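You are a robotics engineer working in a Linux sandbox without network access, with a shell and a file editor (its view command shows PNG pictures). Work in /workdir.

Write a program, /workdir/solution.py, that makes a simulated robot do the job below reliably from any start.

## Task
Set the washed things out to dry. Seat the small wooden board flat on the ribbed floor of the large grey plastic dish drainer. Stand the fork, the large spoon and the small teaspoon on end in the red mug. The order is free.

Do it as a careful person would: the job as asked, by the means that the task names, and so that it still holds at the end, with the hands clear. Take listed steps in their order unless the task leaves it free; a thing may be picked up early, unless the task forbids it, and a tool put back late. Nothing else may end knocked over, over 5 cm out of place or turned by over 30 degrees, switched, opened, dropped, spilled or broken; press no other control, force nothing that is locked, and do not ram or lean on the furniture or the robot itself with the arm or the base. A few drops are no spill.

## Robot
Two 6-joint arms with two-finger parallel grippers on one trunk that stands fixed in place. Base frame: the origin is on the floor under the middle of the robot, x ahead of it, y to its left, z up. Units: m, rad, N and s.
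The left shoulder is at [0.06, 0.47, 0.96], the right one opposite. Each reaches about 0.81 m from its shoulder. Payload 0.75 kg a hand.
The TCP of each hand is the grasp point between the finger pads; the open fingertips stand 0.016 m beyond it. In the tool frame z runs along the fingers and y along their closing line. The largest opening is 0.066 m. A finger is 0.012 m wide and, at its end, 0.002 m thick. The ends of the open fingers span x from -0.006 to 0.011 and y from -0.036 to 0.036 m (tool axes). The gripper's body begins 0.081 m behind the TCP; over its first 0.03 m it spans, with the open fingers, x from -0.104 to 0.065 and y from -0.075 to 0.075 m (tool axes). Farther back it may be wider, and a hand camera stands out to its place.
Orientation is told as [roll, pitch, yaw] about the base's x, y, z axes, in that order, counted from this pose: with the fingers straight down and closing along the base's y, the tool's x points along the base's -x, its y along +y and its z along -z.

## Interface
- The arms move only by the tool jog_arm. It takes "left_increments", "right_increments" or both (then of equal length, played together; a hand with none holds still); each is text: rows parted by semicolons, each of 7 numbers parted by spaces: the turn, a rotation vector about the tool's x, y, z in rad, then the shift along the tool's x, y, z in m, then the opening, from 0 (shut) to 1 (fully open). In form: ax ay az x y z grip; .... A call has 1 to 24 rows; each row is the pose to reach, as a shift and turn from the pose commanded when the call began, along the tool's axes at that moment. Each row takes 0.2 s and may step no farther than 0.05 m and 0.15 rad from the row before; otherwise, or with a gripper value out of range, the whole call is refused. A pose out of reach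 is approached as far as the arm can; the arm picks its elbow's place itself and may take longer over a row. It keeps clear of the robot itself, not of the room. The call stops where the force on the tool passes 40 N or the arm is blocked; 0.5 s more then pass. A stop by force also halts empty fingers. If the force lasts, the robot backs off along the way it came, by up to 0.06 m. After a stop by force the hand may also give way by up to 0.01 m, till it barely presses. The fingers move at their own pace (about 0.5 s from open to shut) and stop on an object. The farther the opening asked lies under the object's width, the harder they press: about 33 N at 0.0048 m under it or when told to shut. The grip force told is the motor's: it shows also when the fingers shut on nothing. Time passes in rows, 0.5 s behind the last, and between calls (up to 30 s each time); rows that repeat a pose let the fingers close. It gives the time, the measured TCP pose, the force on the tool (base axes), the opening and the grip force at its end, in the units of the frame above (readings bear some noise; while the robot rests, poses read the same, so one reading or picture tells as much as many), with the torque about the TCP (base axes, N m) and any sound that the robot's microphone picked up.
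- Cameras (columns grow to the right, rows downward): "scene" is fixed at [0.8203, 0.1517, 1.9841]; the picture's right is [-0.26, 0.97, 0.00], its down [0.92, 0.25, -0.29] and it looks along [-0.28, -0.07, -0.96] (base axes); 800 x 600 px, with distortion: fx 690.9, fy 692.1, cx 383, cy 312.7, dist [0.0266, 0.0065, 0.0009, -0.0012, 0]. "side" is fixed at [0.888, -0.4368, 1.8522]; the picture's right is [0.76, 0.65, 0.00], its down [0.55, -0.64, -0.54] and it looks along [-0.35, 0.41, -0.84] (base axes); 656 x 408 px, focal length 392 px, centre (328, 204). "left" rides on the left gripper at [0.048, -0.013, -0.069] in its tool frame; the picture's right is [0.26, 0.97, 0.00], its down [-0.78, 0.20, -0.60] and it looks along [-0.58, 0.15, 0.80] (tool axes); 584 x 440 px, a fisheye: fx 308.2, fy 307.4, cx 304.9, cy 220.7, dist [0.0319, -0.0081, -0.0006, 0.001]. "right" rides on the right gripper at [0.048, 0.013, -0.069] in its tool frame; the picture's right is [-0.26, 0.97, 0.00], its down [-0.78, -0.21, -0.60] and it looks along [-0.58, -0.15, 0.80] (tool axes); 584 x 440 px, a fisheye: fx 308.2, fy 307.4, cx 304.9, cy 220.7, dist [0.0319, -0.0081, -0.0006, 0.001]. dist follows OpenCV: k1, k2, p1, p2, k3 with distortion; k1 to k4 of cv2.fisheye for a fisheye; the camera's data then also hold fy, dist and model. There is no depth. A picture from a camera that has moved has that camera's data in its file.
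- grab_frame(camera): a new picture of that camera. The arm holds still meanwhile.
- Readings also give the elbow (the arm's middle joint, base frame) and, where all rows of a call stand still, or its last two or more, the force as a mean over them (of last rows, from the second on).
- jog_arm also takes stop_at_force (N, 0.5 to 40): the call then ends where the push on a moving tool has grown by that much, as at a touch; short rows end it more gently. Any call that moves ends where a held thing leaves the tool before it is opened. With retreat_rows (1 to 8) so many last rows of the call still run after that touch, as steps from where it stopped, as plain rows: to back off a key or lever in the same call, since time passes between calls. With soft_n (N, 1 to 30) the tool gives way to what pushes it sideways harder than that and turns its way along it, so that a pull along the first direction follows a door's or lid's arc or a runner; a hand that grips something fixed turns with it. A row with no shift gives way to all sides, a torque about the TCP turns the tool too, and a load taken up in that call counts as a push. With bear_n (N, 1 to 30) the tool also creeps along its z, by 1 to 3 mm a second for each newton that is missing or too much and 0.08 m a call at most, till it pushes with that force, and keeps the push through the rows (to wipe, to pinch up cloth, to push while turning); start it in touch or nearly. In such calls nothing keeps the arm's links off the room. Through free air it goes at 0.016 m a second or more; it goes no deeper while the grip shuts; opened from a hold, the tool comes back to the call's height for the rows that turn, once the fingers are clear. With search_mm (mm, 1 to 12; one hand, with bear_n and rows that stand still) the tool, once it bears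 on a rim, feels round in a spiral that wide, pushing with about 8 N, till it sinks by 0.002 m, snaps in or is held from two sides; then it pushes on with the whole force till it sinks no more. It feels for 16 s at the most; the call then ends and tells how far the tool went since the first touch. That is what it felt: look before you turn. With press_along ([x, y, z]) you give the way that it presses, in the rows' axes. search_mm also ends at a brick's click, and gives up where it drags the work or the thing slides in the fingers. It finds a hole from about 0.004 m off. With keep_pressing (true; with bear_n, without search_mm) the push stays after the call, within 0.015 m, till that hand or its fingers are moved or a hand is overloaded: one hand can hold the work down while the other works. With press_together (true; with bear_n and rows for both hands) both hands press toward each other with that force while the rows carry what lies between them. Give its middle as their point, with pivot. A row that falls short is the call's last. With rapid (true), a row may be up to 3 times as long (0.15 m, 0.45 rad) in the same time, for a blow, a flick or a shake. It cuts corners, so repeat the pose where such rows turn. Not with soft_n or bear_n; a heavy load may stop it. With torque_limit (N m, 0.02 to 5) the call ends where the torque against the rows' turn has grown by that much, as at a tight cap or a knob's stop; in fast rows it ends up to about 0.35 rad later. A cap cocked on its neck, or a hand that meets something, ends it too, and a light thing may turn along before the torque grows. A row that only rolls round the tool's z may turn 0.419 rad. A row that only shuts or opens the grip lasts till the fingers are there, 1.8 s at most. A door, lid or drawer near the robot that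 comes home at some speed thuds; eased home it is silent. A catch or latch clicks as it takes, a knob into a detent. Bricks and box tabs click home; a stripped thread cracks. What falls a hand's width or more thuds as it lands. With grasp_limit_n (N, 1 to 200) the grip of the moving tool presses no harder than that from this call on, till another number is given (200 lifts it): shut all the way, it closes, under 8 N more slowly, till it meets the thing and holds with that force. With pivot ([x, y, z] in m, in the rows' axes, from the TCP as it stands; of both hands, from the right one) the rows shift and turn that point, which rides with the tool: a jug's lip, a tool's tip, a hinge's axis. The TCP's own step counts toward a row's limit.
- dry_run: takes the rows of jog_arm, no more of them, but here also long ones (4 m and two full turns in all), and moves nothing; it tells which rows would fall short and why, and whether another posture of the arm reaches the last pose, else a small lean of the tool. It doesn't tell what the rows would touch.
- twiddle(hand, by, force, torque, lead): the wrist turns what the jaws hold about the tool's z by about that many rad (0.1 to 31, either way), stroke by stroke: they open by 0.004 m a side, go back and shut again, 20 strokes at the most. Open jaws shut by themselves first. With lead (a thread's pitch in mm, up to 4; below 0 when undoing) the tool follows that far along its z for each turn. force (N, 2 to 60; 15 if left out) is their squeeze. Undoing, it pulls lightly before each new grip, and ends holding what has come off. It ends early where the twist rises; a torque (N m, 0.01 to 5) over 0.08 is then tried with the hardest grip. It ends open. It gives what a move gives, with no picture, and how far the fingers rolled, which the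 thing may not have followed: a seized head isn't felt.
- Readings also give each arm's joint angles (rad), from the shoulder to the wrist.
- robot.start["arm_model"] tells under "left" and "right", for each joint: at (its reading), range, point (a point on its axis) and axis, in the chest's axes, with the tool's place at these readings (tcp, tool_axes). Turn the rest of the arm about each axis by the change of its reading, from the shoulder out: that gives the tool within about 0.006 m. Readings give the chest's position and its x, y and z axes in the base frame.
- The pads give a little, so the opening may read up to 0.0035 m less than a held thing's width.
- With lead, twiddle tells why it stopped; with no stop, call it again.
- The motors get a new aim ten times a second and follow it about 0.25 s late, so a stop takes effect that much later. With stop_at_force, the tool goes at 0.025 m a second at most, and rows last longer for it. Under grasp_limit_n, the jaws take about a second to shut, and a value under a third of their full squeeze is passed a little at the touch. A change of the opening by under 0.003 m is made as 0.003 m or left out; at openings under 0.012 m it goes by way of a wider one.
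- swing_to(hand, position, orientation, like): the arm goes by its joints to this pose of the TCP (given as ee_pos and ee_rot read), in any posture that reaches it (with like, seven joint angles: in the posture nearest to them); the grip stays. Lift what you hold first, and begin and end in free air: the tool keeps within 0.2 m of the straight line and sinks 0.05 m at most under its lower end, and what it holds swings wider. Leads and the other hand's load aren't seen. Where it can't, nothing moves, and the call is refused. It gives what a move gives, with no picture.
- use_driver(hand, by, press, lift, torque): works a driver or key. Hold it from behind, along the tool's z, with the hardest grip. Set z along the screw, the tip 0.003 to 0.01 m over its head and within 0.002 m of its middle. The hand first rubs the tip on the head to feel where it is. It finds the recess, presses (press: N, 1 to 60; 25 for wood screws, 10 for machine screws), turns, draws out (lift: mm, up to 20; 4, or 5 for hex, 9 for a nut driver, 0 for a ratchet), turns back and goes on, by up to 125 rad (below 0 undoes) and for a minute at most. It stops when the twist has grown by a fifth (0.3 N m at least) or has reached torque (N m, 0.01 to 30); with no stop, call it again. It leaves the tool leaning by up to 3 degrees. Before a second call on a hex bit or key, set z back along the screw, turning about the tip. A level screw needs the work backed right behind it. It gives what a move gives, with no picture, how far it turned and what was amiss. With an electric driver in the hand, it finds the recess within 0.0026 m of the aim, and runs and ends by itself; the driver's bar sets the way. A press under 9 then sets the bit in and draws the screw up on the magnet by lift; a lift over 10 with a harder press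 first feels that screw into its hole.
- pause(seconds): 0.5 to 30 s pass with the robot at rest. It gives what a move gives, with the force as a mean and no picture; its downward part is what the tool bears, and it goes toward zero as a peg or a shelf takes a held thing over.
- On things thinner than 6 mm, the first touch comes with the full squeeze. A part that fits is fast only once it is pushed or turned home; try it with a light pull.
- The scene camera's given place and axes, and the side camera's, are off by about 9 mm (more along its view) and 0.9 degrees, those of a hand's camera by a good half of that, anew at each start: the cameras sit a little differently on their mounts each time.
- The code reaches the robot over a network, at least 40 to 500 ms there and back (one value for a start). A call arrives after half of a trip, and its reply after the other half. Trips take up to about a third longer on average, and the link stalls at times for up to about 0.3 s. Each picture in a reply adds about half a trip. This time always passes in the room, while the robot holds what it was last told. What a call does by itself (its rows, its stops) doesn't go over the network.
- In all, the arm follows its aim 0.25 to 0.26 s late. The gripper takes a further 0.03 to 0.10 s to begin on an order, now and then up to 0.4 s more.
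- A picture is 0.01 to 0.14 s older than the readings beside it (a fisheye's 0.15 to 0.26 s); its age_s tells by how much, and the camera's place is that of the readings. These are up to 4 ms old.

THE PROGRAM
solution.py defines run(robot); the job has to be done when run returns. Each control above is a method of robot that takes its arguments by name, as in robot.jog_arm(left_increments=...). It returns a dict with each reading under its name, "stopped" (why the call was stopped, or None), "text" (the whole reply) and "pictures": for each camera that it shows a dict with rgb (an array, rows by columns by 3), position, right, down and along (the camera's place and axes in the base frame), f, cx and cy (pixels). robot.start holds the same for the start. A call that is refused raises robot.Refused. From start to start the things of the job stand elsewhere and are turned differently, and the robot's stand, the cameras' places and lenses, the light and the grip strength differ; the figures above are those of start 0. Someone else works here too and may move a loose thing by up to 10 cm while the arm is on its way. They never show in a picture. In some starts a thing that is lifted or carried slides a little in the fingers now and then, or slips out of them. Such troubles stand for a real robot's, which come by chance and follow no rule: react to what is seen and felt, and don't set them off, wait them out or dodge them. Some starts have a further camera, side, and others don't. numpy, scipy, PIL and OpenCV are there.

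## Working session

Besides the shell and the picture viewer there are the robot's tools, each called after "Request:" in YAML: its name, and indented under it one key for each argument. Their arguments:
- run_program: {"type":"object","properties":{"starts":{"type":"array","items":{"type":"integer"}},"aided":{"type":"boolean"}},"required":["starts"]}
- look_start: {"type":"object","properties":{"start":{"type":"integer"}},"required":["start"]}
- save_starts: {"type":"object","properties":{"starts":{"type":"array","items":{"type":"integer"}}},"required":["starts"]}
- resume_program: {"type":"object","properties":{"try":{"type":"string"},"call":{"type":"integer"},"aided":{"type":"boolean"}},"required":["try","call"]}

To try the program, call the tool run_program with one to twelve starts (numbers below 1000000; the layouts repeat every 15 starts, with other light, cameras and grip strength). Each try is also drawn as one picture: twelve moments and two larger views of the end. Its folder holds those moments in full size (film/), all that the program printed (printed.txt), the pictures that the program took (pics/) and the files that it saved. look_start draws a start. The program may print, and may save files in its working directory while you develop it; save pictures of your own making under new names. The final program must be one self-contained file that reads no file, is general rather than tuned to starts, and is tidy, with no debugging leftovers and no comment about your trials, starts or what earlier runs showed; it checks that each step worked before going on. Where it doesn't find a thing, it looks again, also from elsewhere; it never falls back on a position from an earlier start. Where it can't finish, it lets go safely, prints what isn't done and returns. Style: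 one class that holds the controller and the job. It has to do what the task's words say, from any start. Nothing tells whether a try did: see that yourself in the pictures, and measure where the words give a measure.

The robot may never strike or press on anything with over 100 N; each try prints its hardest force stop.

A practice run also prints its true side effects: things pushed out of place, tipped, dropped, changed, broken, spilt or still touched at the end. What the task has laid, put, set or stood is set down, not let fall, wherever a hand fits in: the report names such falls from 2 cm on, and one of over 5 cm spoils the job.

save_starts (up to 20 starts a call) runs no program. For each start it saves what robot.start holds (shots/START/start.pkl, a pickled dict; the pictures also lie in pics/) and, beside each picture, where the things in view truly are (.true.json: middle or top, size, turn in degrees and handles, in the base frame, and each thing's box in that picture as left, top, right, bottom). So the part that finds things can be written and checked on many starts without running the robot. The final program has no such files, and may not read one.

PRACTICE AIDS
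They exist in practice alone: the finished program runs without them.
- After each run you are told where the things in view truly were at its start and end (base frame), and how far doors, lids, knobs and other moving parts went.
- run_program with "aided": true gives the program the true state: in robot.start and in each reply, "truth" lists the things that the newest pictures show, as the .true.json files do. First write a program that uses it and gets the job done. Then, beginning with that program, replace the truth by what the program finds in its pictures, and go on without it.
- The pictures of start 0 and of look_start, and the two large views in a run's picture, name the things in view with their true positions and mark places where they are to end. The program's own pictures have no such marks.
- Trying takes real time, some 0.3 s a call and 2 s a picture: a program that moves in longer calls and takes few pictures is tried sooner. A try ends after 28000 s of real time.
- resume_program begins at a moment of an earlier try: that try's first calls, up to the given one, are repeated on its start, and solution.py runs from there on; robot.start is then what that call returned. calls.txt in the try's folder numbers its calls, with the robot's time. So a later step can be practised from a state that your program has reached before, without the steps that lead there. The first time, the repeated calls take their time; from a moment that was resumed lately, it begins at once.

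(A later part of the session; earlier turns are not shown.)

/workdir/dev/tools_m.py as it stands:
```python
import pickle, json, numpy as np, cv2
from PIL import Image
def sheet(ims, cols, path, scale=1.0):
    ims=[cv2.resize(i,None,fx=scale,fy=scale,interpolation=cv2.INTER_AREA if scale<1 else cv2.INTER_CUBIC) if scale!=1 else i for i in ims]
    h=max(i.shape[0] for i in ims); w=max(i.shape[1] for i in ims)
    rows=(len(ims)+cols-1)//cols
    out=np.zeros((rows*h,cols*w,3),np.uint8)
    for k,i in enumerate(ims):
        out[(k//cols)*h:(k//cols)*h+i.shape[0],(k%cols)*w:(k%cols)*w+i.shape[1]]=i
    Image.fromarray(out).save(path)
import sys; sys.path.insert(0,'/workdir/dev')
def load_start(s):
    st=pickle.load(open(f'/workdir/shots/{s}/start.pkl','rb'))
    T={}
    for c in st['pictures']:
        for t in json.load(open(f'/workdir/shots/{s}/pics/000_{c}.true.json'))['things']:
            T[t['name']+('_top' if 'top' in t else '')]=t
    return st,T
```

```bash
cd /workdir; cat src/b_motion.py src/c_calib.py
```

```text
class DryingJob:
    """The controller of both arms and the job that they do."""

    def __init__(self, robot):
        self.robot = robot
        self.readings = robot.start
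        self.command = dict.fromkeys(HANDS)  # commanded joint angles, None when they aren't known
        self.opening = dict.fromkeys(HANDS, 1.0)
        self.load = dict.fromkeys(HANDS)  # points of what a hand holds, in tool axes
        self.errors = np.zeros((5, 6))  # scene camera's pose; of each arm its joints' zeros and its camera's mount
        self.matches = []
        self.edge = 0.4  # x of the counter's front edge; a safe guess until it has been seen
        self.things = {}  # x, y and heading of what lies on the counter
        self.standing = {}  # the skeletons of the cutlery in the mug
        self.holding = None
        self.way_out = dict.fromkeys(HANDS)  # a pose in free air, for a hand that is in a tight place
        self.shifts = dict.fromkeys(CUTLERY, 0)
        self.tries = dict.fromkeys(["board", *CUTLERY], 0)
        self.random = np.random.default_rng(0)

    # ---- Moving -------------------------------------------------------------------------------------------

    def call(self, control, **arguments):
        try:
            reply = getattr(self.robot, control)(**arguments)
        except self.robot.Refused as refusal:
            raise Refusal(f"{control} was refused: {refusal}")
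        if control != "grab_frame":
            self.readings = reply
        return reply

    def read_joints(self, hand):
        return np.array(self.readings[hand + "_joint angles"])[[0, 1, 3, 4, 5, 6]] * JOINT_SIGN[hand]

    def zeros(self, hand):
        return self.errors[1 + 2 * HANDS.index(hand)]

    def joints(self, hand):
        return self.read_joints(hand) + self.zeros(hand)

    def pose(self, hand):
        return forward(hand, self.joints(hand))

    def check(self, hand, reply):
        """After a stop the commanded pose is unknown and the step has failed."""
        if reply["stopped"]:
            self.command[hand] = None
            raise Setback(reply["stopped"])

    def swing(self, hand, q):
        """Goes by the joints to a posture, allowing for how they trail."""
        rising = np.clip((q - self.joints(hand)) / 0.01, -1, 1) / 2 + 0.5
        command = q - self.zeros(hand) - rising * LAG_RISING - (1 - rising) * LAG_FALLING
        position, axes = forward(hand, command)
        reply = self.call("swing_to", hand=hand, position=position.tolist(), orientation=euler(axes),
                          like=np.insert(command * JOINT_SIGN[hand], 2, 0.0).tolist())
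        self.command[hand] = command
        self.check(hand, reply)

    def jog(self, hand, rows, **options):
        text = ";".join(" ".join(f"{value:.5f}" for value in row) for row in rows)
        self.check(hand, self.call("jog_arm", **{hand + "_increments": text}, **options))

    def follow(self, hand, path, opening):
        """Leads the arm through closely spaced postures, commanding each joint ahead by its lag."""
        if self.command[hand] is None:
            self.swing(hand, self.joints(hand))
        q, commands = self.joints(hand), [self.command[hand]]
        lag = self.read_joints(hand) - commands[0]
        short = np.abs(path[-1] - q) < 0.05
        rising = np.where(short, np.minimum(lag, LAG_RISING), LAG_RISING)
        falling = np.where(short, np.maximum(lag, LAG_FALLING), LAG_FALLING)
        for goal in path:
            lag = lag + (np.where(goal > q, rising, falling) - lag) * np.minimum(1, np.abs(goal - q) / 0.01)
            q, command = goal, goal - self.zeros(hand) - lag
            (a, a_axes), (b, b_axes) = forward(hand, commands[-1]), forward(hand, command)
            parts = int(max(norm(b - a) / 0.04, norm(turn_between(a_axes, b_axes)) / 0.13)) + 1
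            commands += list(np.linspace(commands[-1], command, parts + 1)[1:])
        commands.append(commands[-1])
        openings = np.r_[np.linspace(self.opening[hand], opening, len(commands) - 1), opening]
        self.opening[hand] = opening
        for first in range(0, len(commands) - 1, 24):
            positions, axes = forward(hand, np.array(commands[first:first + 25]))
            self.jog(hand, [[*turn_between(axes[0], axes[k]), *(positions[k] - positions[0]) @ axes[0],
                             openings[first + k]] for k in range(1, len(positions))])
        self.command[hand] = nearest(hand, *forward(hand, commands[-1]), self.read_joints(hand))
        if not np.abs(self.command[hand] - self.read_joints(hand)).max() < 0.15:
            self.command[hand] = None

    def line(self, hand, position, axes=None, opening=None, step=0.02):
        """Moves the TCP in a straight line, by about one step a row."""
        start, start_axes = self.pose(hand)
        rotation = np.zeros(3) if axes is None else turn_between(start_axes, axes)
        parts = int(max(norm(position - start) / step, norm(rotation) / (4 * step))) + 1
        path = [self.joints(hand)]
        for share in np.linspace(0, 1, parts + 1)[1:]:
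            path.append(nearest(hand, start + (position - start) * share, start_axes @ turn(rotation * share), path[-1]))
        if not np.all((np.array(path[1:]) > JOINT_MIN - 0.05) & (np.array(path[1:]) < JOINT_MAX + 0.05)):
            raise Setback("a pose is out of reach")
        self.follow(hand, path[1:], self.opening[hand] if opening is None else opening)

    def settle(self, hand, position, axes, opening=None, step=0.02):
        """Moves in a line and corrects what the soft joints leave over."""
        for _ in range(3):
            self.line(hand, position, axes, opening, step)
            if norm(self.pose(hand)[0] - position) < 0.0025:
                break

    def grip(self, hand, opening):
        self.opening[hand] = opening
        self.jog(hand, [[0, 0, 0, 0, 0, 0, opening]] * 3)

    def width(self, hand):
        return self.readings[hand + "_width"]

    # ---- Cameras and calibration --------------------------------------------------------------------------

    def true_camera(self, view, errors):
        """Where a picture was really taken from, if the robot and its cameras have these errors."""
        position, axes = view.told
        if view.camera == "scene":
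            return position + errors[0, :3], turn(errors[0, 3:]) @ axes
        zeros, mount = errors[1 + 2 * HANDS.index(view.camera):][:2]
        (read, read_axes), (tcp, tool) = forward(view.camera, view.joints), forward(view.camera, view.joints + zeros)
        return tcp + tool @ ((position - read) @ read_axes + mount[:3]), tool @ turn(mount[3:]) @ read_axes.T @ axes

    def correct(self, view):
        view.position, view.axes = self.true_camera(view, self.errors)
        return view

    def look(self, camera):
        picture = self.call("grab_frame", camera=camera)["pictures"][camera]
        u, _, vt = np.linalg.svd(np.array([picture["right"], picture["down"], picture["along"]], float).T)
        view = self.correct(Record(
            camera=camera, rgb=picture["rgb"], told=(np.array(picture["position"], float), u @ vt),
            focal=np.array([picture["f"], picture.get("fy", picture["f"])]),
            centre=np.array([picture["cx"], picture["cy"]]), dist=picture.get("dist", np.zeros(5)),
            fisheye=picture.get("model") == "fisheye", joints=self.read_joints(camera) if camera in HANDS else None))
        view.free = np.ones(view.rgb.shape[:2], np.uint8)
        for hand in HANDS:
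            for part in self.arm_parts(hand, own_camera=hand == camera):
                self.cover(view.free, view, part)
        view.free = cv2.erode(view.free, np.ones((11, 11)), borderValue=1)
        return view

    def arm_parts(self, hand, own_camera):
        """Clouds of points, each around one convex part of an arm."""
        position, axes = self.pose(hand)
        fingers = finger_points(self.width(hand) / (2 * HALF_OPENING))
        parts = [placed(position, axes, fingers[(side * fingers[:, 1] >= 0) & (np.abs(fingers[:, 2] - z) < 0.021)])
                 for side in (1, -1) for z in (0.0, -0.02, -0.04, -0.06)]
        if not own_camera:
            parts += [placed(position, axes, box_points(low, high, 1)) for low, high in BODY_BOXES]
            elbow, cube = elbow_of(hand, self.joints(hand)), box_points([-0.035] * 3, [0.035] * 3, 1)
            parts += [np.r_[elbow + cube, end + cube] for end in (SHOULDER[hand], position - axes[:, 2] * WRIST_TO_TCP)]
        return parts

    @staticmethod
    def cover(mask, view, points):
        """Clears from a mask what a convex cloud of points hides."""
        points = points[(points - view.position) @ view.axes[:, 2] > 0.005]
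        if len(points) > 2:
            cv2.fillConvexPoly(mask, cv2.convexHull(project(view, points).astype(np.int32)), 0)

    def match_grain(self, scene, view, reach):
        """Pairs of rays, of a hand's camera and of the scene camera, that meet on the counter."""
        box, step, half = (0.46, 1.05, -0.8, 0.2), 0.0015, 14
        known, _ = grain(self.correct(scene), box, step)
        image, seen = grain(self.correct(view), box, step)
        known = np.pad(known, reach)
        pairs = []
        for i, j in product(*(range(0, size - 2 * half, half) for size in image.shape)):
            if seen[i:i + 2 * half + 1, j:j + 2 * half + 1].mean() < 0.9:
                continue
            fit = cv2.matchTemplate(known[i:i + 2 * (half + reach) + 1, j:j + 2 * (half + reach) + 1],
                                    image[i:i + 2 * half + 1, j:j + 2 * half + 1], cv2.TM_CCOEFF_NORMED)
            _, peak, _, (b, a) = cv2.minMaxLoc(fit)
            if peak > 0.35 and 0 < a < 2 * reach and 0 < b < 2 * reach:
                fine = [(high - low) / (2 * (2 * peak - high - low) + 1e-9)
                        for low, high in ((fit[a - 1, b], fit[a + 1, b]), (fit[a, b - 1], fit[a, b + 1]))]
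                pairs.append([[i, j], [i + a - reach + fine[0], j + b - reach + fine[1]]])
        if len(pairs) < 20:
            return None
        pairs = np.array(pairs) + half
        _, agree = cv2.findHomography(pairs[:, 0], pairs[:, 1], cv2.RANSAC, 1 + reach / 12, maxIters=5000)
        if agree is None or agree.sum() < 20:
            return None
        pairs = pairs[agree[:, 0] > 0]
        pairs = pairs[np.linspace(0, len(pairs) - 1, min(len(pairs), 50)).astype(int)] * step + [box[0], box[2]]
        points = np.insert(pairs, 2, COUNTER_Z, axis=-1)
        return view, (points[:, 0] - view.position) @ view.axes, (points[:, 1] - scene.position) @ scene.axes

    def fit_errors(self, scene, matches):
        """Finds the errors of the cameras and joints that bring all pairs of rays together."""
        joints, mount = [0.03, 0.01, 0.01, 0.04, 0.04, 0.04], [0.006] * 3 + [0.008] * 3
        spread = np.array([[0.009] * 3 + [0.012] * 3, joints, mount, joints, mount])

        def landing(camera, rays):
            rays = rays @ camera[1].T
            return camera[0][:2] + rays[:, :2] * (COUNTER_Z - camera[0][2]) / rays[:, 2:]

        def residuals(scaled):
            errors = scaled.reshape(spread.shape) * spread
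            overhead = self.true_camera(scene, errors)
            gaps = [landing(self.true_camera(view, errors), own) - landing(overhead, other) for view, own, other in matches]
            return np.r_[np.concatenate(gaps).ravel() / 0.003, scaled]

        result = least_squares(residuals, (self.errors / spread).ravel(), loss="soft_l1", max_nfev=12)
        self.errors = result.x.reshape(spread.shape) * spread

    def register(self, scene, view):
        """Adds a picture of a hand's camera to the calibration; tells whether it could be used."""
        before = self.errors
        for reach in (36, 10, 4):
            match = self.match_grain(scene, view, reach)
            if match is None:
                self.errors = before
                return False
            self.fit_errors(scene, self.matches + [match])
        self.matches.append(match)
        return True

    def calibrate(self):
        """Lets each hand look at the counter in several postures, and fits the errors to what it sees."""
        scene = self.look("scene")
        for hand in HANDS:
            used = 0
            for shift in (0.0, 0.04, -0.04):
                for heading, reach, height, tilt, roll, lean in CALIBRATION_POSES[hand]:
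                    position = np.r_[SHOULDER[hand][:2], height] + (reach + shift) * along(heading + 2 * shift)
                    q = inverse(hand, position, tool_axes(heading, tilt, roll, lean), False)
                    if used < len(CALIBRATION_POSES[hand]) - (shift != 0) and comfortable(q):
                        self.travel(hand, q)
                        view = self.look(hand)
                        used += self.register(scene, view)
            if used < 4:
                raise Setback(f"the {hand} hand's camera can't be matched to the scene camera")
            self.park(hand)
```

```bash
cd /workdir; cat src/e_plan.py
```

```text
    # ---- Room to move -------------------------------------------------------------------------------------

    def ribs(self):
        """Middle and heading of the drainer's ribbed floor."""
        drainer = self.things["drainer"]
        return drainer + RIBS_OFFSET * along(drainer[2])

    def furniture_distance(self, points):
        """Distance to the counter, the dishwasher under it, the robot's own table and the bottles far to the right."""
        x, y, z = np.moveaxis(points, -1, 0)
        level = COUNTER_Z if self.things else MUG_RIM
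        distance = np.minimum(step_distance(self.edge - x, z - level), y + 0.72)
        low = z < COUNTER_Z + FAR
        for beside, top in ((self.edge - 0.05 - x[low], 0.85), (self.edge - 0.09 - x[low], 0.8), (x[low] - 0.185, 0.835)):
            distance[low] = np.minimum(distance[low], step_distance(beside, z[low] - top))
        return distance

    def thing_distance(self, name, points):
        if name in CUTLERY:
            rods = self.standing[name] if name in self.standing else skeleton(name, self.things[name])
            return np.min([rod_distance(points, *rod, radius) for rod, radius in zip(rods, (0.009, 0.004, 0.004))], 0)
        pose = self.things[name]
        if name == "mug":
            wall = np.abs(norm(points[:, :2] - pose[:2]) - (MUG_RADIUS + MUG_INNER) / 2) - 0.003
            return np.minimum(step_distance(wall, points[:, 2] - MUG_RIM),
                              box_distance(points, pose + 0.057 * along(pose[2]), [0.02, 0.009], MUG_RIM - 0.008))
        if name == "board":
            return box_distance(points, pose, BOARD_HALF, COUNTER_Z + BOARD_THICKNESS)
        return np.maximum(box_distance(points, pose, DRAINER_HALF, DRAINER_RIM),
                          -box_distance(points, self.ribs(), RIBS_HALF + 0.004, 2.0))

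    def things_distance(self, points, ignore=()):
        distance = np.full(points.shape[:-1], FAR)
        for name in (self.things.keys() | self.standing.keys()) - set(ignore):
            x, y = self.things["mug" if name in self.standing else name][:2]
            radius, top = (0.1, 1.12) if name in self.standing else EXTENT.get(name, (0.1, 0.92))
            near = (points[..., 2] < top + FAR) & (np.hypot(points[..., 0] - x, points[..., 1] - y) < radius + FAR)
            if near.any():
                distance[near] = np.minimum(distance[near], self.thing_distance(name, points[near]))
        return distance

    def clearance(self, hand, q, opening, ignore=(), touching=False, load=None):
        """The least gap around the hand and forearm in each posture; touching fingers may meet the counter."""
        position, axes = forward(hand, q)
        fingers = finger_points(opening)
        points = placed(position, axes, np.concatenate([fingers, BODY_POINTS] + ([] if load is None else [load])))
        furniture = self.furniture_distance(points)
        furniture[..., :len(fingers)] += 0.03 * touching
        wrist, elbow = position - axes[..., 2] * WRIST_TO_TCP, elbow_of(hand, q)
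        forearm = np.stack([wrist + (elbow - wrist) * share for share in (0, 0.15, 0.3, 0.5)], -2) - 0.035 * UP
        return np.min([np.minimum(furniture, self.things_distance(points, ignore)).min(-1),
                       np.minimum(self.furniture_distance(forearm), self.things_distance(forearm, ignore)).min(-1),
                       arm_distance(points[..., ::7, :], other(hand), self.joints(other(hand))).min(-1)], 0)

    def travel(self, hand, goal):
        """Goes to a posture by the shortest way that is clear and keeps a load over the counter."""
        start, load = self.joints(hand), self.load[hand]
        position, axes = forward(hand, goal)
        rises = np.outer([0, 0.12, 0.25, 0.45], [0, -1, 0, 0, 0, 0])
        beside = [nearest(hand, position + 0.09 * along(heading), axes, goal) for heading in np.arange(8) * np.pi / 4]
        lasts = list(goal + rises) + [q for q in beside if comfortable(q) and np.abs(q - goal).max() < 0.8]
        opening = self.width(hand) / (2 * HALF_OPENING)
        wanted = min(0.03, self.clearance(hand, np.array([start, goal]), opening, load=load).min() - 0.002)
        routes = [np.array([start, first, last, goal]) for first, last in product(start + rises, lasts)]
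        best = None
        for length, route in sorted(((norm(np.diff(route, axis=0)[:, :3]).sum(), route) for route in routes), key=lambda r: r[0]):
            if best and length >= best[0]:
                break
            q = np.concatenate([np.linspace(a, b, int(norm((b - a) * [25, 25, 20, 8, 10, 6])) + 2) for a, b in zip(route, route[1:])])
            gap = self.clearance(hand, q, opening, load=load).min()
            cost = length + 150 * max(wanted - gap, 0)
            if load is not None:
                cost += 10 * np.maximum(self.edge + 0.06 - placed(*forward(hand, q), load)[..., 0].mean(-1), 0).mean()
            if best is None or cost < best[0]:
                best = cost, gap, route
        if best[1] < min(wanted, 0.004):
            raise Setback("there is no clear way")
        legs = [(a, b) for a, b in zip(best[2], best[2][1:]) if np.abs(b - a).max() > 1e-3]
        if load is None:
            for _, q in legs:
                try:
                    self.swing(hand, q)
                except Refusal:
                    self.follow(hand, paced(hand, self.joints(hand), q), self.opening[hand])
        elif legs:
            self.follow(hand, np.concatenate([paced(hand, a, b) for a, b in legs]), self.opening[hand])
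        if np.abs(self.joints(hand) - goal).max() > 0.3:
            raise Setback("the arm has come to another posture")

    def park(self, hand):
        q = inverse(hand, SHOULDER[hand] + [0.27, 0, 0.18], FINGERS_DOWN, False)
        if np.abs(q - self.joints(hand)).max() > 0.08:
            self.travel(hand, q)

    def viewpoint(self, hand, target, distance, tilt, side=0.0, avoid=()):
        """A posture from which the hand's camera sees a place between its fingers, about as far and as tilted as asked.

        It keeps away from the postures that the other arm is going to take.
        """
        distances, tilts, sides = grid(distance + np.arange(0, 0.3, 0.04), np.arange(-0.3, 1.3, 0.15), np.arange(-4, 5) * 0.3)
        axes = tool_axes(bearing(hand, target) + sides, tilts)
        position = target - apply(axes, CAMERA_PLACE + np.outer(distances, [-0.4, 0, 0.92]))
        q = inverse(hand, position, axes, False)
        for k in np.argsort(5 * distances + np.abs(tilts - tilt) + 0.7 * np.abs(sides - side)):
            points = placed(position[k], axes[k], np.r_[finger_points(1.0), BODY_POINTS])
            if (comfortable(q[k]) and self.clearance(hand, q[k], 1.0) > 0.04
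                    and all(arm_distance(points, other(hand), posture).min() > 0.07 for posture in avoid)):
                return q[k]
        raise Setback("there is no place to look from")

    # ---- Planning -----------------------------------------------------------------------------------------

    def doubt(self, name, count):
        """Random costs that grow with the tries at a thing, so that what has failed isn't just done again."""
        return self.random.uniform(0, 0.3 * max(self.tries[name] - 2, 0), count)

    def grasps(self, name, pose, reaches=(0.102, 0.117, 0.13)):
        """Ways for the right hand to take a lying piece of cutlery by its handle, so far from its foot; the best first."""
        rods = skeleton(name, pose)
        head_down, reach, tilt, roll, lean, flip = grid([1, 0], reaches, np.arange(-7, 9) * 0.1, [0, np.pi], [0, -0.12, 0.12], [0, 1])
        station = np.where(head_down, length_of(name) - reach, reach)
        axes = tool_axes(pose[2] + np.pi * (1 - head_down), tilt, roll, lean)
        spot = rods[0, 0] + np.outer(station, along(pose[2]))
        position = spot - apply(axes, FINGERTIP)
        position[:, 2] = COUNTER_Z - (axes[:, 2] @ finger_points(GRASP_OPENING).T).min(-1)
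        q, hover = (inverse("right", position + way, axes, flip) for way in (0, hovering(axes)))
        fits = np.flatnonzero(smooth(q, hover) & (station > 0.012) & (station < CUTLERY[name][0][1] - 0.005))
        gap = np.zeros(len(q))
        gap[fits] = self.clearance("right", np.linspace(q[fits], hover[fits], 3), GRASP_OPENING, (name,), True).min(0)
        cost = (0.6 * (1 - head_down) + 0.1 * roll + 8 * np.abs(lean) + 25 * np.abs(reach - 0.117) + tilt ** 2
                + 0.3 * (spot[:, 0] < self.edge + 0.01) + 80 * np.maximum(0.018 - gap, 0) + self.doubt(name, len(q)))
        return [Record(cost=cost[k], hover=hover[k], position=position[k], axes=axes[k], pose=pose,
                       hold=(head_down[k], reach[k], tilt[k], roll[k]), kind=(head_down[k], reach[k], tilt[k], roll[k], lean[k], flip[k], gap[k]),
                       rods=(rods[:, ::1 - 2 * head_down[k]] - position[k]) @ axes[k])
                for k in np.argsort(cost) if gap[k] > 0.007]

    def insertion(self, grasp):
        """The best way to stand what a grasp holds in the mug, or None.

        The pieces are stacked like cards: the first ones lean away from the hand and leave the near side free.
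        """
        mug, (foot, top), points = np.r_[self.things["mug"][:2], MUG_FLOOR], grasp.rods[0], rod_points(grasp.rods)
        side, lean, offset, flip = grid(np.arange(-6, 7) * 0.2, [0.12, 0.24, 0.36, -0.12, -0.24], np.arange(-4, 5) * 0.005, [0, 1])
        heading, shaft = bearing("right", mug) + side, (top - foot) / norm(top - foot)
        face = (UP - shaft * shaft[2]) / norm(shaft[:2])
        axes = about(2, heading) @ about(1, lean) @ np.array([face, np.cross(shaft, face), shaft])
        base = mug + along(heading) * offset[:, None]
        position = base + 0.004 * UP - apply(axes, foot)
        above = position + (MUG_RIM - MUG_FLOOR + 0.014) * UP - along(heading) * 0.005 * np.sign(lean)[:, None]
        q, hover, back = (inverse("right", p, axes, flip) for p in (position, above, position + leaving(axes)))
        resting = np.arctan2(np.sign(lean) * (MUG_INNER - 0.003) - offset, MUG_RIM - MUG_FLOOR)
        to_come = len(CUTLERY) - 1 - len(self.standing)
        cost = (0.25 * np.abs(side) + np.abs(resting) + to_come * (10 * (0.02 - offset) + 0.4 * (lean < 0))
                + effort(grasp.hover, hover) + 0.5 * np.maximum(0.4 - np.abs(q[:, 4]), 0))
        fits = np.flatnonzero(smooth(q, hover) & smooth(q, back) & (np.abs(lean) < np.abs(resting)))
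        way = placed(np.linspace(position[fits], above[fits], 6), axes[fits], points)
        wall = np.where(way[..., 2] < MUG_RIM + 0.004, MUG_INNER - norm(way[..., :2] - mug[:2]), FAR).min((0, 2))
        others = np.min([np.full(len(fits), FAR)] + [self.thing_distance(name, way).min((0, 2)) for name in self.standing], 0)
        cost[fits] += 100 * np.maximum(0.009 - wall, 0) + 50 * np.maximum(0.008 - others, 0)
        fits = fits[np.argsort(cost[fits])[:80]]
        gap = np.zeros(len(q))
        gap[fits] = np.minimum(self.clearance("right", np.array([q[fits], back[fits]]), RELEASE_OPENING).min(0),
                               self.clearance("right", np.linspace(q[fits], hover[fits], 4)[1:], 0.2).min(0))
        cost = np.where(gap > 0.004, cost + 100 * np.maximum(0.016 - gap, 0), np.inf)
        k = np.argmin(cost)
        if np.isinf(cost[k]):
            return None
        tipping = about(2, heading[k]) @ about(1, resting[k] - lean[k]) @ about(2, -heading[k])
        return Record(cost=cost[k], hover=hover[k], above=above[k], position=position[k], axes=axes[k], mug=self.things["mug"],
                      heading=heading[k], resting=placed(base[k], tipping @ axes[k], grasp.rods - foot),
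                      kind=(side[k], lean[k], offset[k], flip[k], gap[k], cost[k]))

    def plan_cutlery(self, name, pose):
        """The best grasp from which a piece can be stood in the mug, with the cost of both, or None."""
        best, tried = None, set()
        for grasp in self.grasps(name, pose):
            if len(tried) == 16 or best and grasp.cost + 0.5 >= best.total:
                break
            if grasp.hold not in tried:
                tried.add(grasp.hold)
                insertion = self.insertion(grasp)
                if insertion and (best is None or grasp.cost + insertion.cost < best.total):
                    best, grasp.total, grasp.insertion = grasp, grasp.cost + insertion.cost, insertion
        return best

    def is_free(self, name, poses, margin):
        """Whether a thing can slide through these poses and rest on the counter in the last."""
        points = np.array([footprint(name, pose) for pose in poses])
        gaps = self.things_distance(points, (name,)).min(-1)
        return (gaps[-1] > margin and gaps.min() >= min(margin, gaps[0]) - 0.001
                and (name == "board" or points[-1, :, 0].min() > self.edge - 0.02 and poses[-1][0] > self.edge + 0.055))

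    def plan_turning(self, name):
        """A grasp, and a better place to lay an awkward piece of cutlery with it, or None."""
        pose, best, tried = self.things[name], None, 0
        grasps = self.grasps(name, pose, np.arange(0.021, 0.17, 0.016))[:60]
        if not grasps:
            return None
        x, y, side = grid(self.edge + np.arange(3, 7) * 0.035, SHOULDER["right"][1] + np.arange(-1, 7) * 0.05, np.arange(-3, 4) * 0.4)
        places = np.c_[x, y, np.arctan2(y - SHOULDER["right"][1], x - SHOULDER["right"][0]) + side]
        remote = np.maximum(norm(places[:, :2] - SHOULDER["right"][:2]) - 0.56, 0)
        for place in places[np.argsort(4 * norm(places[:, :2] - pose[:2]) + 0.6 * np.abs(side) + 10 * remote)]:
            if not self.is_free(name, [place], 0.04):
                continue
            position, axes = carried(np.array([g.position for g in grasps]), np.array([g.axes for g in grasps]), pose, place)
            flip = np.array([g.hover[4] < 0 for g in grasps])
            q, hover = (inverse("right", position + way, axes, flip) for way in (0, hovering(axes)))
            for k in np.flatnonzero(smooth(q, hover))[:5]:
                if self.clearance("right", np.array([q[k], hover[k]]), GRASP_OPENING, (name,), True).min() > 0.012:
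                    after, tried = self.plan_cutlery(name, place), tried + 1
                    if after and (best is None or after.total + 0.3 * grasps[k].cost < best.cost):
                        best = Record(cost=after.total + 0.3 * grasps[k].cost, grasp=grasps[k], place=place,
                                      hover=hover[k], position=position[k], axes=axes[k])
                    break
            if tried >= (8 if best else 30):
                break
        return best

    def press(self, name, spots, shift):
        """The best way for either hand to press on one of these spots and draw it along, or None."""
        best, fingers = None, finger_points(0.0)
        for hand in HANDS if len(spots) else ():
            spot, side, tilt, roll = grid(range(len(spots)), np.arange(-3, 4) * 0.3, np.linspace(0.06, PRESS_TILT, 8), [0, np.pi / 2, -np.pi / 2])
            axes = tool_axes(bearing(hand, spots[0]) + side, tilt, roll)
            position = spots[spot] - apply(axes, FINGERTIP)
            position[:, 2] = spots[spot, 2] - (axes[:, 2] @ fingers.T).min(-1)
            q = np.array([inverse(hand, position + way, axes, False) for way in (hovering(axes), 0, shift, shift + hovering(axes))])
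            cost = (0.04 * spot + 0.3 * np.abs(side) + tilt + 0.4 * np.abs(roll) + 2 * np.maximum(0.9 - q[1, :, 2], 0)
                    + self.doubt(name, len(spot)))
            fits = np.flatnonzero(smooth(q[0], q[1]) & smooth(q[1], q[2]) & smooth(q[2], q[3]))
            fits = fits[np.argsort(cost[fits])[:400]]
            gap = np.zeros(len(cost))
            gap[fits] = self.clearance(hand, q[:, fits], 0.0, (name,), True).min(0)
            cost = np.where(gap > 0.008, cost + 60 * np.maximum(0.022 - gap, 0), np.inf)
            k = np.argmin(cost)
            if cost[k] < (best.cost if best else np.inf):
                best = Record(cost=cost[k], hand=hand, hover=q[0, k], position=position[k], axes=axes[k], shift=shift,
                              pose=self.things[name], kind=(spot[k], side[k], tilt[k], roll[k], gap[k]))
        return best

    def plan_sliding(self, name):
        """How to slide a piece of cutlery to where it can be taken, or None."""
        pose, options = self.things[name], []
        handle, _ = ends_of(name, pose)
        spots = handle + np.outer(CUTLERY[name][0][1] * np.array([0.6, 0.4, 0.8, 0.2]), along(pose[2])) + 0.002 * UP
        for distance, heading in product((0.04, 0.08), np.arange(12) * np.pi / 6):
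            shift = distance * along(heading)
            if self.is_free(name, np.linspace(pose, pose + shift, 6), 0.012):
                after = self.plan_cutlery(name, pose + shift)
                remote = norm((pose + shift - SHOULDER["right"])[:2])
                options.append(((after.total if after else 5 + 20 * remote) + 5 * distance, shift))
        for cost, shift in sorted(options, key=lambda option: option[0])[:8]:
            press = self.press(name, spots[spots[:, 0] + min(shift[0], 0) > self.edge + 0.02], shift)
            if press:
                press.cost = cost
                return press
        return None

    def pinches(self, pose):
        """Ways for the left hand to take the board by its faces where it juts over the counter's edge, the best first."""
        side, offset, skew, roll, flip = grid(range(4), np.arange(-3, 4) * 0.012, np.arange(-4, 5) * 0.17,
                                              [np.pi / 2, -np.pi / 2], [0, 1])
        inward = pose[2] + side * np.pi / 2
        middle = np.r_[pose[:2], COUNTER_Z + BOARD_THICKNESS / 2]
        rim = middle - along(inward) * BOARD_HALF[side % 2, None] + along(inward + np.pi / 2) * offset[:, None]
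        axes = tool_axes(inward + skew, np.pi / 2, roll)
        room = self.edge - 0.006 - 0.008 * np.abs(axes[:, 1, 2]) - rim[:, 0]
        bite = np.minimum(room / np.maximum(axes[:, 0, 2], 0.3), 0.026)
        position = rim + axes[..., 2] * bite[:, None] - apply(axes, FINGERTIP)
        q, back, lifted = (inverse("left", position + way, axes, flip) for way in (0, -0.05 * axes[..., 2], BOARD_LIFT))
        fits = np.flatnonzero((bite * np.cos(skew) > 0.016) & smooth(q, back) & smooth(q, lifted))
        gap = np.zeros(len(q))
        gap[fits] = self.clearance("left", np.array([q[fits], back[fits], lifted[fits]]), PINCH_OPENING, ("board",)).min(0)
        cost = (15 * np.abs(offset) + 1.2 * np.abs(skew) + 120 * (0.026 - bite) + 0.1 * np.abs(q[:, 3])
                + 100 * np.maximum(0.008 - gap, 0) + self.doubt("board", len(q)))
        return [Record(cost=cost[k], back=back[k], position=position[k], axes=axes[k], pose=pose,
                       half=BOARD_HALF[side[k] % 2], kind=(offset[k], skew[k], roll[k], flip[k], bite[k], gap[k]),
                       on_board=((position[k] - middle) @ about(2, inward[k]), about(2, -inward[k]) @ axes[k]))
                for k in np.argsort(cost) if gap[k] > 0.004]

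    def laying(self, pinch):
        """The best way to lay the pinched board on the ribs, or None.

        Its far edge is set down first and glides on while the lower finger lets the near edge down and slips out.
        """
        ribs, (place, grip), half = self.ribs(), pinch.on_board, pinch.half
        turned, beyond, slope, steeper, height = grid(np.arange(-2, 3) * 0.2, np.arange(4) * 0.01, (0.68, 0.8),
                                                      (0.15, 0.3, 0.45), (0.008, 0.018, 0.028))
        level, ahead = about(2, ribs[2] + turned), along(ribs[2] + turned)
        middle = np.r_[ribs[:2], DRAINER_FLOOR] + ahead * beyond[:, None]
        board = level @ about(1, slope)
        down = middle + np.outer(half * np.sin(slope) + 0.002, UP) + board @ place
        poses = [(down + way, board @ grip) for way in (0.1 * UP - 0.03 * ahead, 0.012 * UP, 0)]
        axes, fingers = level @ about(1, slope + steeper) @ grip, finger_points(1.0)
        low = (middle + level @ [0.016 - half, (place + grip @ FINGERTIP)[1], 0] + np.outer(height, UP)
               - apply(axes, fingers[np.argmin(axes[:, 2] @ fingers.T, -1)]))
        poses += [(low + way, axes) for way in (0, -0.02 * ahead, 0.07 * UP - 0.03 * ahead)]
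        q = np.array([inverse("left", *pose, False) for pose in poses])
        cost = np.abs(turned) + 20 * np.abs(beyond) + 15 * height + effort(pinch.back, q[0])
        fits = np.flatnonzero(smooth(q[1:], q[:-1]).all(0))
        gap = np.zeros(len(slope))
        gap[fits] = self.clearance("left", q[4, fits], 1.0, ("board",))
        fits = fits[np.argsort(cost[fits] + 150 * np.maximum(0.008 - gap[fits], 0))[:20]]
        gap = np.zeros(len(slope))
        gap[fits] = np.minimum(self.clearance("left", q[:3, fits], RELEASE_OPENING, ("board",)).min(0),
                               self.clearance("left", np.r_[[(q[2] + q[3]) / 2], q[3:]][:, fits], 1.0, ("board",)).min(0))
        cost = np.where(gap > 0.002, cost + 150 * np.maximum(0.008 - gap, 0), np.inf)
        k = np.argmin(cost)
        return None if np.isinf(cost[k]) else Record(cost=cost[k], entry=q[0, k], poses=[(p[k], a[k]) for p, a in poses],
                                                     kind=(turned[k], beyond[k], slope[k], steeper[k], height[k], gap[k]))

    def plan_board(self, pose):
        """The best pinch from which the board can be laid on the ribs, with the cost of both, or None."""
        best = None
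        for pinch in self.pinches(pose)[:8]:
            laying = self.laying(pinch)
            if laying and (best is None or pinch.cost + laying.cost < best.total):
                best, pinch.total, pinch.lay = pinch, pinch.cost + laying.cost, laying
        return best

    def plan_drawing(self):
        """How to draw the board one stretch toward a place at the counter's edge where it can be pinched, or None."""
        pose, options = self.things["board"], []
        for aside in np.arange(-5, 6) * 0.02:
            place = np.array([self.edge + BOARD_INSET, pose[1] + aside, pose[2]])
            for corner in ((pose + place) / 2, pose + [0, aside, 0]):
                if self.is_free("board", np.r_[np.linspace(pose, corner, 5), np.linspace(corner, place, 5)], 0.006):
                    after = self.plan_board(place)
                    if after:
                        options.append((after.total + 12 * abs(aside), (corner if aside and corner[0] == pose[0] else place) - pose))
                    break
        across = np.c_[tuple(grid([0, -1, 1], [0, -1, 1], [0]))] * np.r_[BOARD_HALF - 0.018, 0]
        spots = placed(np.r_[pose[:2], COUNTER_Z + BOARD_THICKNESS], about(2, pose[2]), np.r_[across / 2, across[1:]])
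        spots = spots[np.argsort(norm(spots[:, :2] - pose[:2]))]
        for _, way in sorted(options, key=lambda option: option[0])[:4]:
            for stretch in (0.09, 0.04):
                shift = way * min(1, stretch / (norm(way) + 1e-6))
                press = self.press("board", spots[spots[:, 0] + shift[0] > self.edge + 0.012], shift)
                if press:
                    return press
        return None
```

```bash
cd /workdir; cat src/f_job.py; cat dev/logged.py dev/aided.py dev/off.py
```

```text
    # ---- Steps --------------------------------------------------------------------------------------------

    def confirm(self, camera, name, plan):
        """Looks at a thing just before it is touched, and moves the plan along to where it is seen."""
        pose = self.find(name, self.look(camera), plan.pose)
        if pose is None:
            raise Setback(f"the {name} isn't where it was")
        self.things[name] = pose
        if norm(pose[:2] - plan.pose[:2]) > 0.012 or abs(wrap(pose[2] - plan.pose[2])) > 0.12:
            raise Setback(f"the {name} has moved")
        plan.position, plan.axes = carried(plan.position, plan.axes, plan.pose, pose)
        plan.pose = pose

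    def shut_on(self, hand, name, plan, points):
        self.grip(hand, 0.0)
        if not 0.003 < self.width(hand) < 0.02:
            raise Setback(f"the fingers missed the {name}")
        self.load[hand], self.holding = points, Record(name=name, hand=hand, plan=plan, tries=0)
        del self.things[name]

    def check_hold(self):
        if self.width(self.holding.hand) < 0.003:
            raise Setback(f"the {self.holding.name} slipped out")

    def let_go(self, hand, opening):
        self.load[hand] = self.holding = None
        self.grip(hand, opening)

    def back_out(self, hand):
        way_out, self.way_out[hand] = self.way_out[hand], None
        for position, axes in way_out or ():
            self.line(hand, position, axes, step=0.01)

    def take(self, name, grasp):
        """Picks a piece of cutlery up from the counter."""
        self.travel("right", grasp.hover)
        self.confirm("right", name, grasp)
        self.way_out["right"] = [(grasp.position + hovering(grasp.axes), grasp.axes)]
        self.settle("right", grasp.position + 0.01 * UP, grasp.axes, GRASP_OPENING, step=0.012)
        self.confirm("right", name, grasp)
        self.line("right", grasp.position - 0.004 * UP, grasp.axes, step=0.004)
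        self.shut_on("right", name, grasp, rod_points(grasp.rods))
        self.back_out("right")
        self.check_hold()

    def put_down(self, place):
        """Lays the held piece of cutlery on the counter."""
        self.travel("right", place.hover)
        self.way_out["right"] = [(place.position + hovering(place.axes), place.axes)]
        self.settle("right", place.position + 0.008 * UP, place.axes, step=0.012)
        self.line("right", place.position, place.axes, step=0.004)
        self.let_go("right", GRASP_OPENING)
        self.back_out("right")

    def draw(self, name, press):
        """Presses the shut fingers on a thing and slides it over the counter."""
        hand = press.hand
        self.travel(hand, press.hover)
        self.confirm(hand, name, press)
        self.way_out[hand] = [(press.position + hovering(press.axes), press.axes)]
        self.settle(hand, press.position + 0.012 * UP, press.axes, 0.5, step=0.012)
        self.confirm(hand, name, press)
        self.settle(hand, press.position + 0.003 * UP, press.axes, 0.0, step=0.003)
        axes, goal = forward(hand, self.command[hand])[1], self.pose(hand)[0] + press.shift
        self.command[hand] = None
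        for waiting in (8, 0, 0):
            rest = (goal - self.pose(hand)[0]) * [1, 1, 0]
            if norm(rest) > 0.003:
                shares = np.r_[np.zeros(waiting), np.linspace(0, 1, min(int(norm(rest) / 0.005), 13) + 2)[1:], 1]
                self.jog(hand, [[0, 0, 0, *(share * rest @ axes), 0] for share in shares],
                         bear_n=8, press_along=(-UP @ axes).tolist())
        self.things[name] = press.pose + press.shift
        self.way_out[hand] = [(self.pose(hand)[0] + 0.02 * UP, None), (press.position + press.shift + hovering(press.axes), press.axes)]
        self.back_out(hand)

    def watch_mug(self):
        for camera in ("left", "scene"):
            pose = self.find("mug", self.look(camera), self.things["mug"])
            if pose is not None:
                self.move_mug(pose)
                return pose
        raise Setback("the mug can't be seen")

    def move_mug(self, pose):
        for name in self.standing:
            self.standing[name] = self.standing[name] + np.r_[pose[:2] - self.things["mug"][:2], 0]
        self.things["mug"] = pose

    def lower(self, position, axes, heading):
        """Lowers the held piece to the mug's floor by steps, and dodges what it comes down on."""
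        for dodge in (0.0, -0.007, 0.007, -0.013):
            goal = position + dodge * along(heading)
            height = self.pose("right")[0][2] - goal[2]
            if dodge:
                height += 0.008
                self.line("right", self.pose("right")[0] + 0.008 * UP, axes, step=0.004)
                self.line("right", goal + height * UP, axes, step=0.004)
            for aim in np.linspace(height, 0, int(height / 0.016) + 2)[1:]:
                self.line("right", goal + aim * UP, axes, step=0.006)
                height = self.pose("right")[0][2] - goal[2]
                if height > aim + 0.006:
                    break
            self.probe(self.holding.name, "lowered")
            if height < 0.015:
                return
        if height > 0.06:
            raise Setback(f"the {self.holding.name} doesn't go into the mug")

    def stand(self):
        """Stands the held piece of cutlery in the mug."""
        name, grasp = self.holding.name, self.holding.plan
        for _ in range(3):
            insertion = self.insertion(grasp)
            if insertion is None:
                raise Setback(f"there is no way into the mug with the {name}")
            self.note("  insertion", np.array(insertion.kind))
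            self.travel("right", insertion.hover)
            self.settle("right", insertion.above, insertion.axes)
            if norm(self.watch_mug()[:2] - insertion.mug[:2]) < 0.008:
                break
        else:
            raise Setback("the mug doesn't keep still")
        self.check_hold()
        shift, axes = np.r_[self.things["mug"][:2] - insertion.mug[:2], 0], insertion.axes
        self.probe(name, "hover")
        self.way_out["right"] = [(insertion.above + shift, axes)]
        self.lower(insertion.position + shift, axes, insertion.heading)
        self.way_out["right"] = [(self.pose("right")[0] + leaving(axes), axes)]
        self.standing[name] = insertion.resting + shift
        self.let_go("right", RELEASE_OPENING)
        self.back_out("right")
        self.probe(name, "left")

    def pinch(self, pinch):
        """Takes the board by its faces where it juts out."""
        self.grip("left", PINCH_OPENING)
        self.travel("left", pinch.back)
        self.settle("left", pinch.position - 0.045 * pinch.axes[:, 2], pinch.axes)
        self.confirm("scene", "board", pinch)
        self.way_out["left"] = [(pinch.position - 0.05 * pinch.axes[:, 2], pinch.axes)]
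        self.settle("left", pinch.position + 0.001 * UP, pinch.axes, step=0.008)
        self.confirm("scene", "board", pinch)
        self.shut_on("left", "board", pinch, (footprint("board", pinch.pose)[::4] - pinch.position) @ pinch.axes)
        self.way_out["left"] = [(pinch.position + way, pinch.axes) for way in (0.035 * UP, BOARD_LIFT)]
        self.back_out("left")
        self.check_hold()

    def lay(self):
        """Lays the held board on the drainer's ribs."""
        laying = self.laying(self.holding.plan)
        if laying is None:
            raise Setback("there is no way into the drainer")
        self.note("  laying", np.array(laying.kind))
        entry, near, down, low, back, out = laying.poses
        self.travel("left", laying.entry)
        self.probe("board", "entry")
        self.way_out["left"] = [entry]
        self.settle("left", *near, step=0.012)
        self.line("left", *down, step=0.004)
        self.probe("board", "down")
        self.way_out["left"] = [out]
        self.let_go("left", RELEASE_OPENING)
        self.line("left", *low, 1.0, step=0.006)
        self.probe("board", "low")
        self.line("left", *back, step=0.003)
        self.back_out("left")
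        self.probe("board", "out")

    def give_back(self):
        """Returns the held thing to where it was taken."""
        plan = self.holding.plan
        if self.holding.hand == "right":
            return self.put_down(plan)
        self.travel("left", nearest("left", plan.position + BOARD_LIFT, plan.axes, plan.back))
        for height in (0.035, 0.0):
            self.settle("left", plan.position + height * UP, plan.axes, step=0.01)
        self.way_out["left"] = [(plan.position - 0.05 * plan.axes[:, 2], plan.axes)]
        self.let_go("left", PINCH_OPENING)
        self.back_out("left")

    # ---- The job ------------------------------------------------------------------------------------------

    def advance_board(self):
        """Does the next step with the board; tells whether there was one to do."""
        pose = self.things["board"]
        pinch = self.plan_board(pose) if pose[0] < self.edge + 0.07 else None
        if pinch is None or pinch.cost > 1.0 and pose[0] > self.edge + BOARD_INSET + 0.008 and self.tries["board"] < 4:
            press = self.plan_drawing()
            if press:
                self.draw("board", press)
                return True
        if pinch:
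            self.pinch(pinch)
        return pinch is not None

    def advance_cutlery(self, name):
        """Does the next step with a piece of cutlery; tells whether there was one to do."""
        grasp = self.plan_cutlery(name, self.things[name])
        cost = grasp.total if grasp else np.inf
        if cost > 2.2 and self.shifts[name] < 3 or grasp is None:
            turning = self.plan_turning(name)
            if turning and turning.cost < cost - 0.4:
                self.shifts[name] += 1
                self.take(name, turning.grasp)
                self.put_down(turning)
                return True
            sliding = self.plan_sliding(name) if cost > 3.2 else None
            if sliding and sliding.cost < cost - 0.4:
                self.shifts[name] += 1
                self.draw(name, sliding)
                return True
        if grasp:
            avoid = np.linspace(grasp.hover, grasp.insertion.hover, 5)
            self.travel("left", self.viewpoint("left", np.r_[self.things["mug"][:2], MUG_RIM], 0.32, 0.5, avoid=avoid))
            self.take(name, grasp)
        return grasp is not None

    def advance(self):
        """Does the next step of the job; tells whether there was one to do."""
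        waiting = ["board"] if {"board", "drainer"} <= self.things.keys() else []
        if "mug" in self.things:
            waiting += sorted(self.things.keys() & CUTLERY.keys(), key=lambda name: norm((self.things[name] - self.things["mug"])[:2]))
        for name in sorted(waiting, key=lambda name: self.tries[name] // 5):
            self.tries[name] += 1
            if self.tries[name] <= 10 and (self.advance_board() if name == "board" else self.advance_cutlery(name)):
                return True
        return False

    def deliver(self):
        self.holding.tries += 1
        if self.holding.tries > 3:
            self.give_back()
        elif self.holding.name == "board":
            self.lay()
        else:
            self.stand()

    def recover(self):
        """Gets the hands out of tight places, and notes whether a held thing is gone."""
        if self.holding and self.width(self.holding.hand) < 0.003:
            self.load[self.holding.hand] = self.holding = None
        for hand in HANDS:
            if self.load[hand] is None and self.opening[hand] < RELEASE_OPENING:
                self.grip(hand, RELEASE_OPENING)
            self.back_out(hand)

    def withdraw(self):
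        for hand in HANDS:
            self.park(hand)
            if self.opening[hand] < 1:
                self.grip(hand, 1.0)

    def run(self):
        self.withdraw()
        self.calibrate()
        for _ in range(36):
            try:
                self.recover()
                if self.holding:
                    self.deliver()
                    continue
                self.withdraw()
                self.survey()
                if not self.advance():
                    break
            except Setback as setback:
                self.note("Trying anew:", setback)
        self.withdraw()


def run(robot):
    DryingJob(robot).run()


import pickle, time
NAMES={'teaspoon':'teaspoon','dessert spoon':'large spoon','fork':'fork','mug':'mug','small board':'board','plastic dish drainer':'drainer'}
np.set_printoptions(precision=3,suppress=True,linewidth=220,legacy='1.25')
def pose_of(t):
    n=NAMES[t['name']]; a=np.radians(t['yaw']); x,y=t['centre'][:2]
    if n in CUTLERY or n=='drainer': a+=np.pi/2
    if n=='mug': x-=0.0175*np.cos(a); y-=0.0175*np.sin(a)
    return n,np.array([x,y,wrap(a)])
class Dev(DryingJob):
    def __init__(s,robot):
        super().__init__(robot); s.log=[('start',{},robot.start,'')]; s.notes=[]; s.truth={}; s.tag=''; s.views=[]; s.eat(robot.start)
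    def eat(s,o):
        for t in o.get('truth',[]):
            if t['name'] in NAMES and 'centre' in t: s.truth[NAMES[t['name']]]=t
            if t['name']=='plastic dish drainer' and 'top' in t:
                a=np.radians(t['yaw']+90); s.truth['drainer']=dict(t,centre=np.array(t['top'])+0.03*along(a))
    def note(s,*a): s.notes.append('%d %.0fs '%(len(s.log)-1,s.readings['t'])+' '.join(str(x) for x in a))
    def call(s,control,**k):
        o=super().call(control,**k); s.eat(o); s.log.append((control,k,{a:b for a,b in o.items() if a not in('pictures','text')},s.tag))
        if o['stopped']: s.note('STOP',o['stopped'][:110])
        return o
    def look(s,c):
        v=super().look(c); v.n=len(s.log)-1; v.tag=s.tag; v.truth=dict(s.truth); v.things=dict(s.things); v.standing=dict(s.standing); v.edge=s.edge
        v.tool={h:s.pose(h) for h in HANDS}; v.widths={h:s.width(h) for h in HANDS}; v.readings={a:b for a,b in s.readings.items() if a not in('pictures','text','truth')}; v.load=dict(s.load)
        s.views.append(v); return v
    def probe(s,name,what):
        if not s.truth: return
        s.tag=name+' '+what
        for c in PICS.get(what,('scene',)): s.look(c)
        t=s.truth[name]; h='left' if name=='board' else 'right'; ex=''
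        if s.load[h] is not None:
            p,A=s.pose(h); g=s.holding.plan
            if name=='board': c=p+A@((np.r_[g.pose[:2],.904]-g.position)@g.axes); ex='dev %s'%((np.array(t['centre'])-c)@A*1000).round()
            else:
                w=placed(p,A,g.rods[0]); d=w[1]-w[0]; ex='dev %s low %.3f tilt %.0f'%(((np.array(t['centre'])-w.mean(0))@A*1000).round(),w[0,2],np.degrees(np.arcsin(d[2]/norm(d))))
        s.note('  ',name,what,t['centre'],t.get('tilt'),t.get('foot_top_z',[0])[0],ex,s.readings[h+'_contact_force'][2])
def traced(name):
    f=getattr(Dev,name)
    def g(s,*a,**k):
        s.tag=name+' '+' '.join(x for x in a if isinstance(x,str)); s.note(s.tag,*[tuple(round(float(y),3) for y in x.kind) for x in a if hasattr(x,'kind')])
        try: return f(s,*a,**k)
        finally: pass
    setattr(Dev,name,g)
PICS={}
def run(robot):
    for n in ('take','put_down','draw','stand','pinch','lay','survey','calibrate','give_back'): traced(n)
    j=Dev(robot); t=time.process_time()
    try: j.run()
    finally:
        j.note('END cpu %.0f'%(time.process_time()-t),j.errors[1,:]*57.3,j.errors[3]*57.3)
        open('notes.txt','w').write('\n'.join(j.notes)+'\n')
        for v in j.views: v.rgb=cv2.imencode('.png',v.rgb)[1]; v.free=None
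        pickle.dump(dict(log=[(a,b,{k:v for k,v in c.items() if k!='pictures'},d) for a,b,c,d in j.log],views=j.views,errors=j.errors),open('log.pkl','wb'))
def _find(s,name,view,near=None):
    t=s.truth[name]
    if t['centre'][2]>0.915 and name not in('mug','drainer'): return None
    p=pose_of(t)[1]
    if near is not None and name=='board': p[2]=near[2]+wrap(2*(p[2]-near[2]))/2
    return p
def _survey(s):
    v=s.look('scene'); s.things={}
    for n in NAMES.values():
        p=s.find(n,v)
        if p is not None: s.things[n]=p; s.standing.pop(n,None)
    s.edge=0.4527+0.05*round((s.things['drainer'][0]-0.732)/0.05)
    if len(s.standing) and s.tag.startswith('survey'):
        s.note('   standing',[(n,s.truth[n]['tilt'],s.truth[n]['foot_top_z'][0]) for n in s.standing])
Dev.find=_find; Dev.survey=_survey
PICS={'hover':('right','scene'),'left':('left','right','scene'),'entry':('scene','left'),'out':('left','scene')}
from tools_m import *
import glob,time
SRC=''.join(open(f).read() for f in sorted(glob.glob('/workdir/src/[a-z]_*.py')))
exec(compile(SRC,'/tmp/built.py','exec')); open('/tmp/built.py','w').write(SRC)
np.set_printoptions(precision=3,suppress=True,linewidth=220,legacy='1.25')
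NAMES={'teaspoon':'teaspoon','dessert spoon':'large spoon','fork':'fork','mug':'mug','small board':'board','plastic dish drainer':'drainer'}
def pose_of(t):
    n=NAMES[t['name']]; a=np.radians(t['yaw']); x,y=t['centre'][:2]
    if n in CUTLERY or n=='drainer': a+=np.pi/2
    if n=='mug': x-=0.0175*np.cos(a); y-=0.0175*np.sin(a)
    return n,np.array([x,y,wrap(a)])
class Fake:
    Refused=RuntimeError
    def __init__(s,st): s.start=st; s.pic=st
    def grab_frame(s,camera): return s.pic
def offline(s):
    st,T=load_start(s); j=DryingJob(Fake(st))
    j.things=dict(pose_of(t) for n,t in T.items() if n in NAMES)
    if 'drainer' not in j.things:
        t=T['plastic dish drainer_top']; j.things['drainer']=np.array([t['top'][0]+.03,t['top'][1]-.003,np.radians(-6)])
    j.edge=0.4527+j.things['drainer'][0]-0.732
    return j
def load_run(n,s=None):
    d=glob.glob('/workdir/runs/%03d_start%s'%(n,'*' if s is None else s))[0]; L=pickle.load(open(d+'/log.pkl','rb'))
    for v in L['views']: v.rgb=cv2.imdecode(v.rgb,1)
    return L
def at(L,k):
    "a job object as it stood after call k"
    while 'left_ee_pos' not in L['log'][k][2] or L['log'][k][0]=='grab_frame': k-=1
    j=DryingJob(Fake(L['log'][k][2])); j.errors=L['errors']
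    v=[v for v in L['views'] if v.n<=k+1][-1]; j.things=dict(v.things); j.edge=v.edge; j.standing=dict(v.standing)
    return j
```

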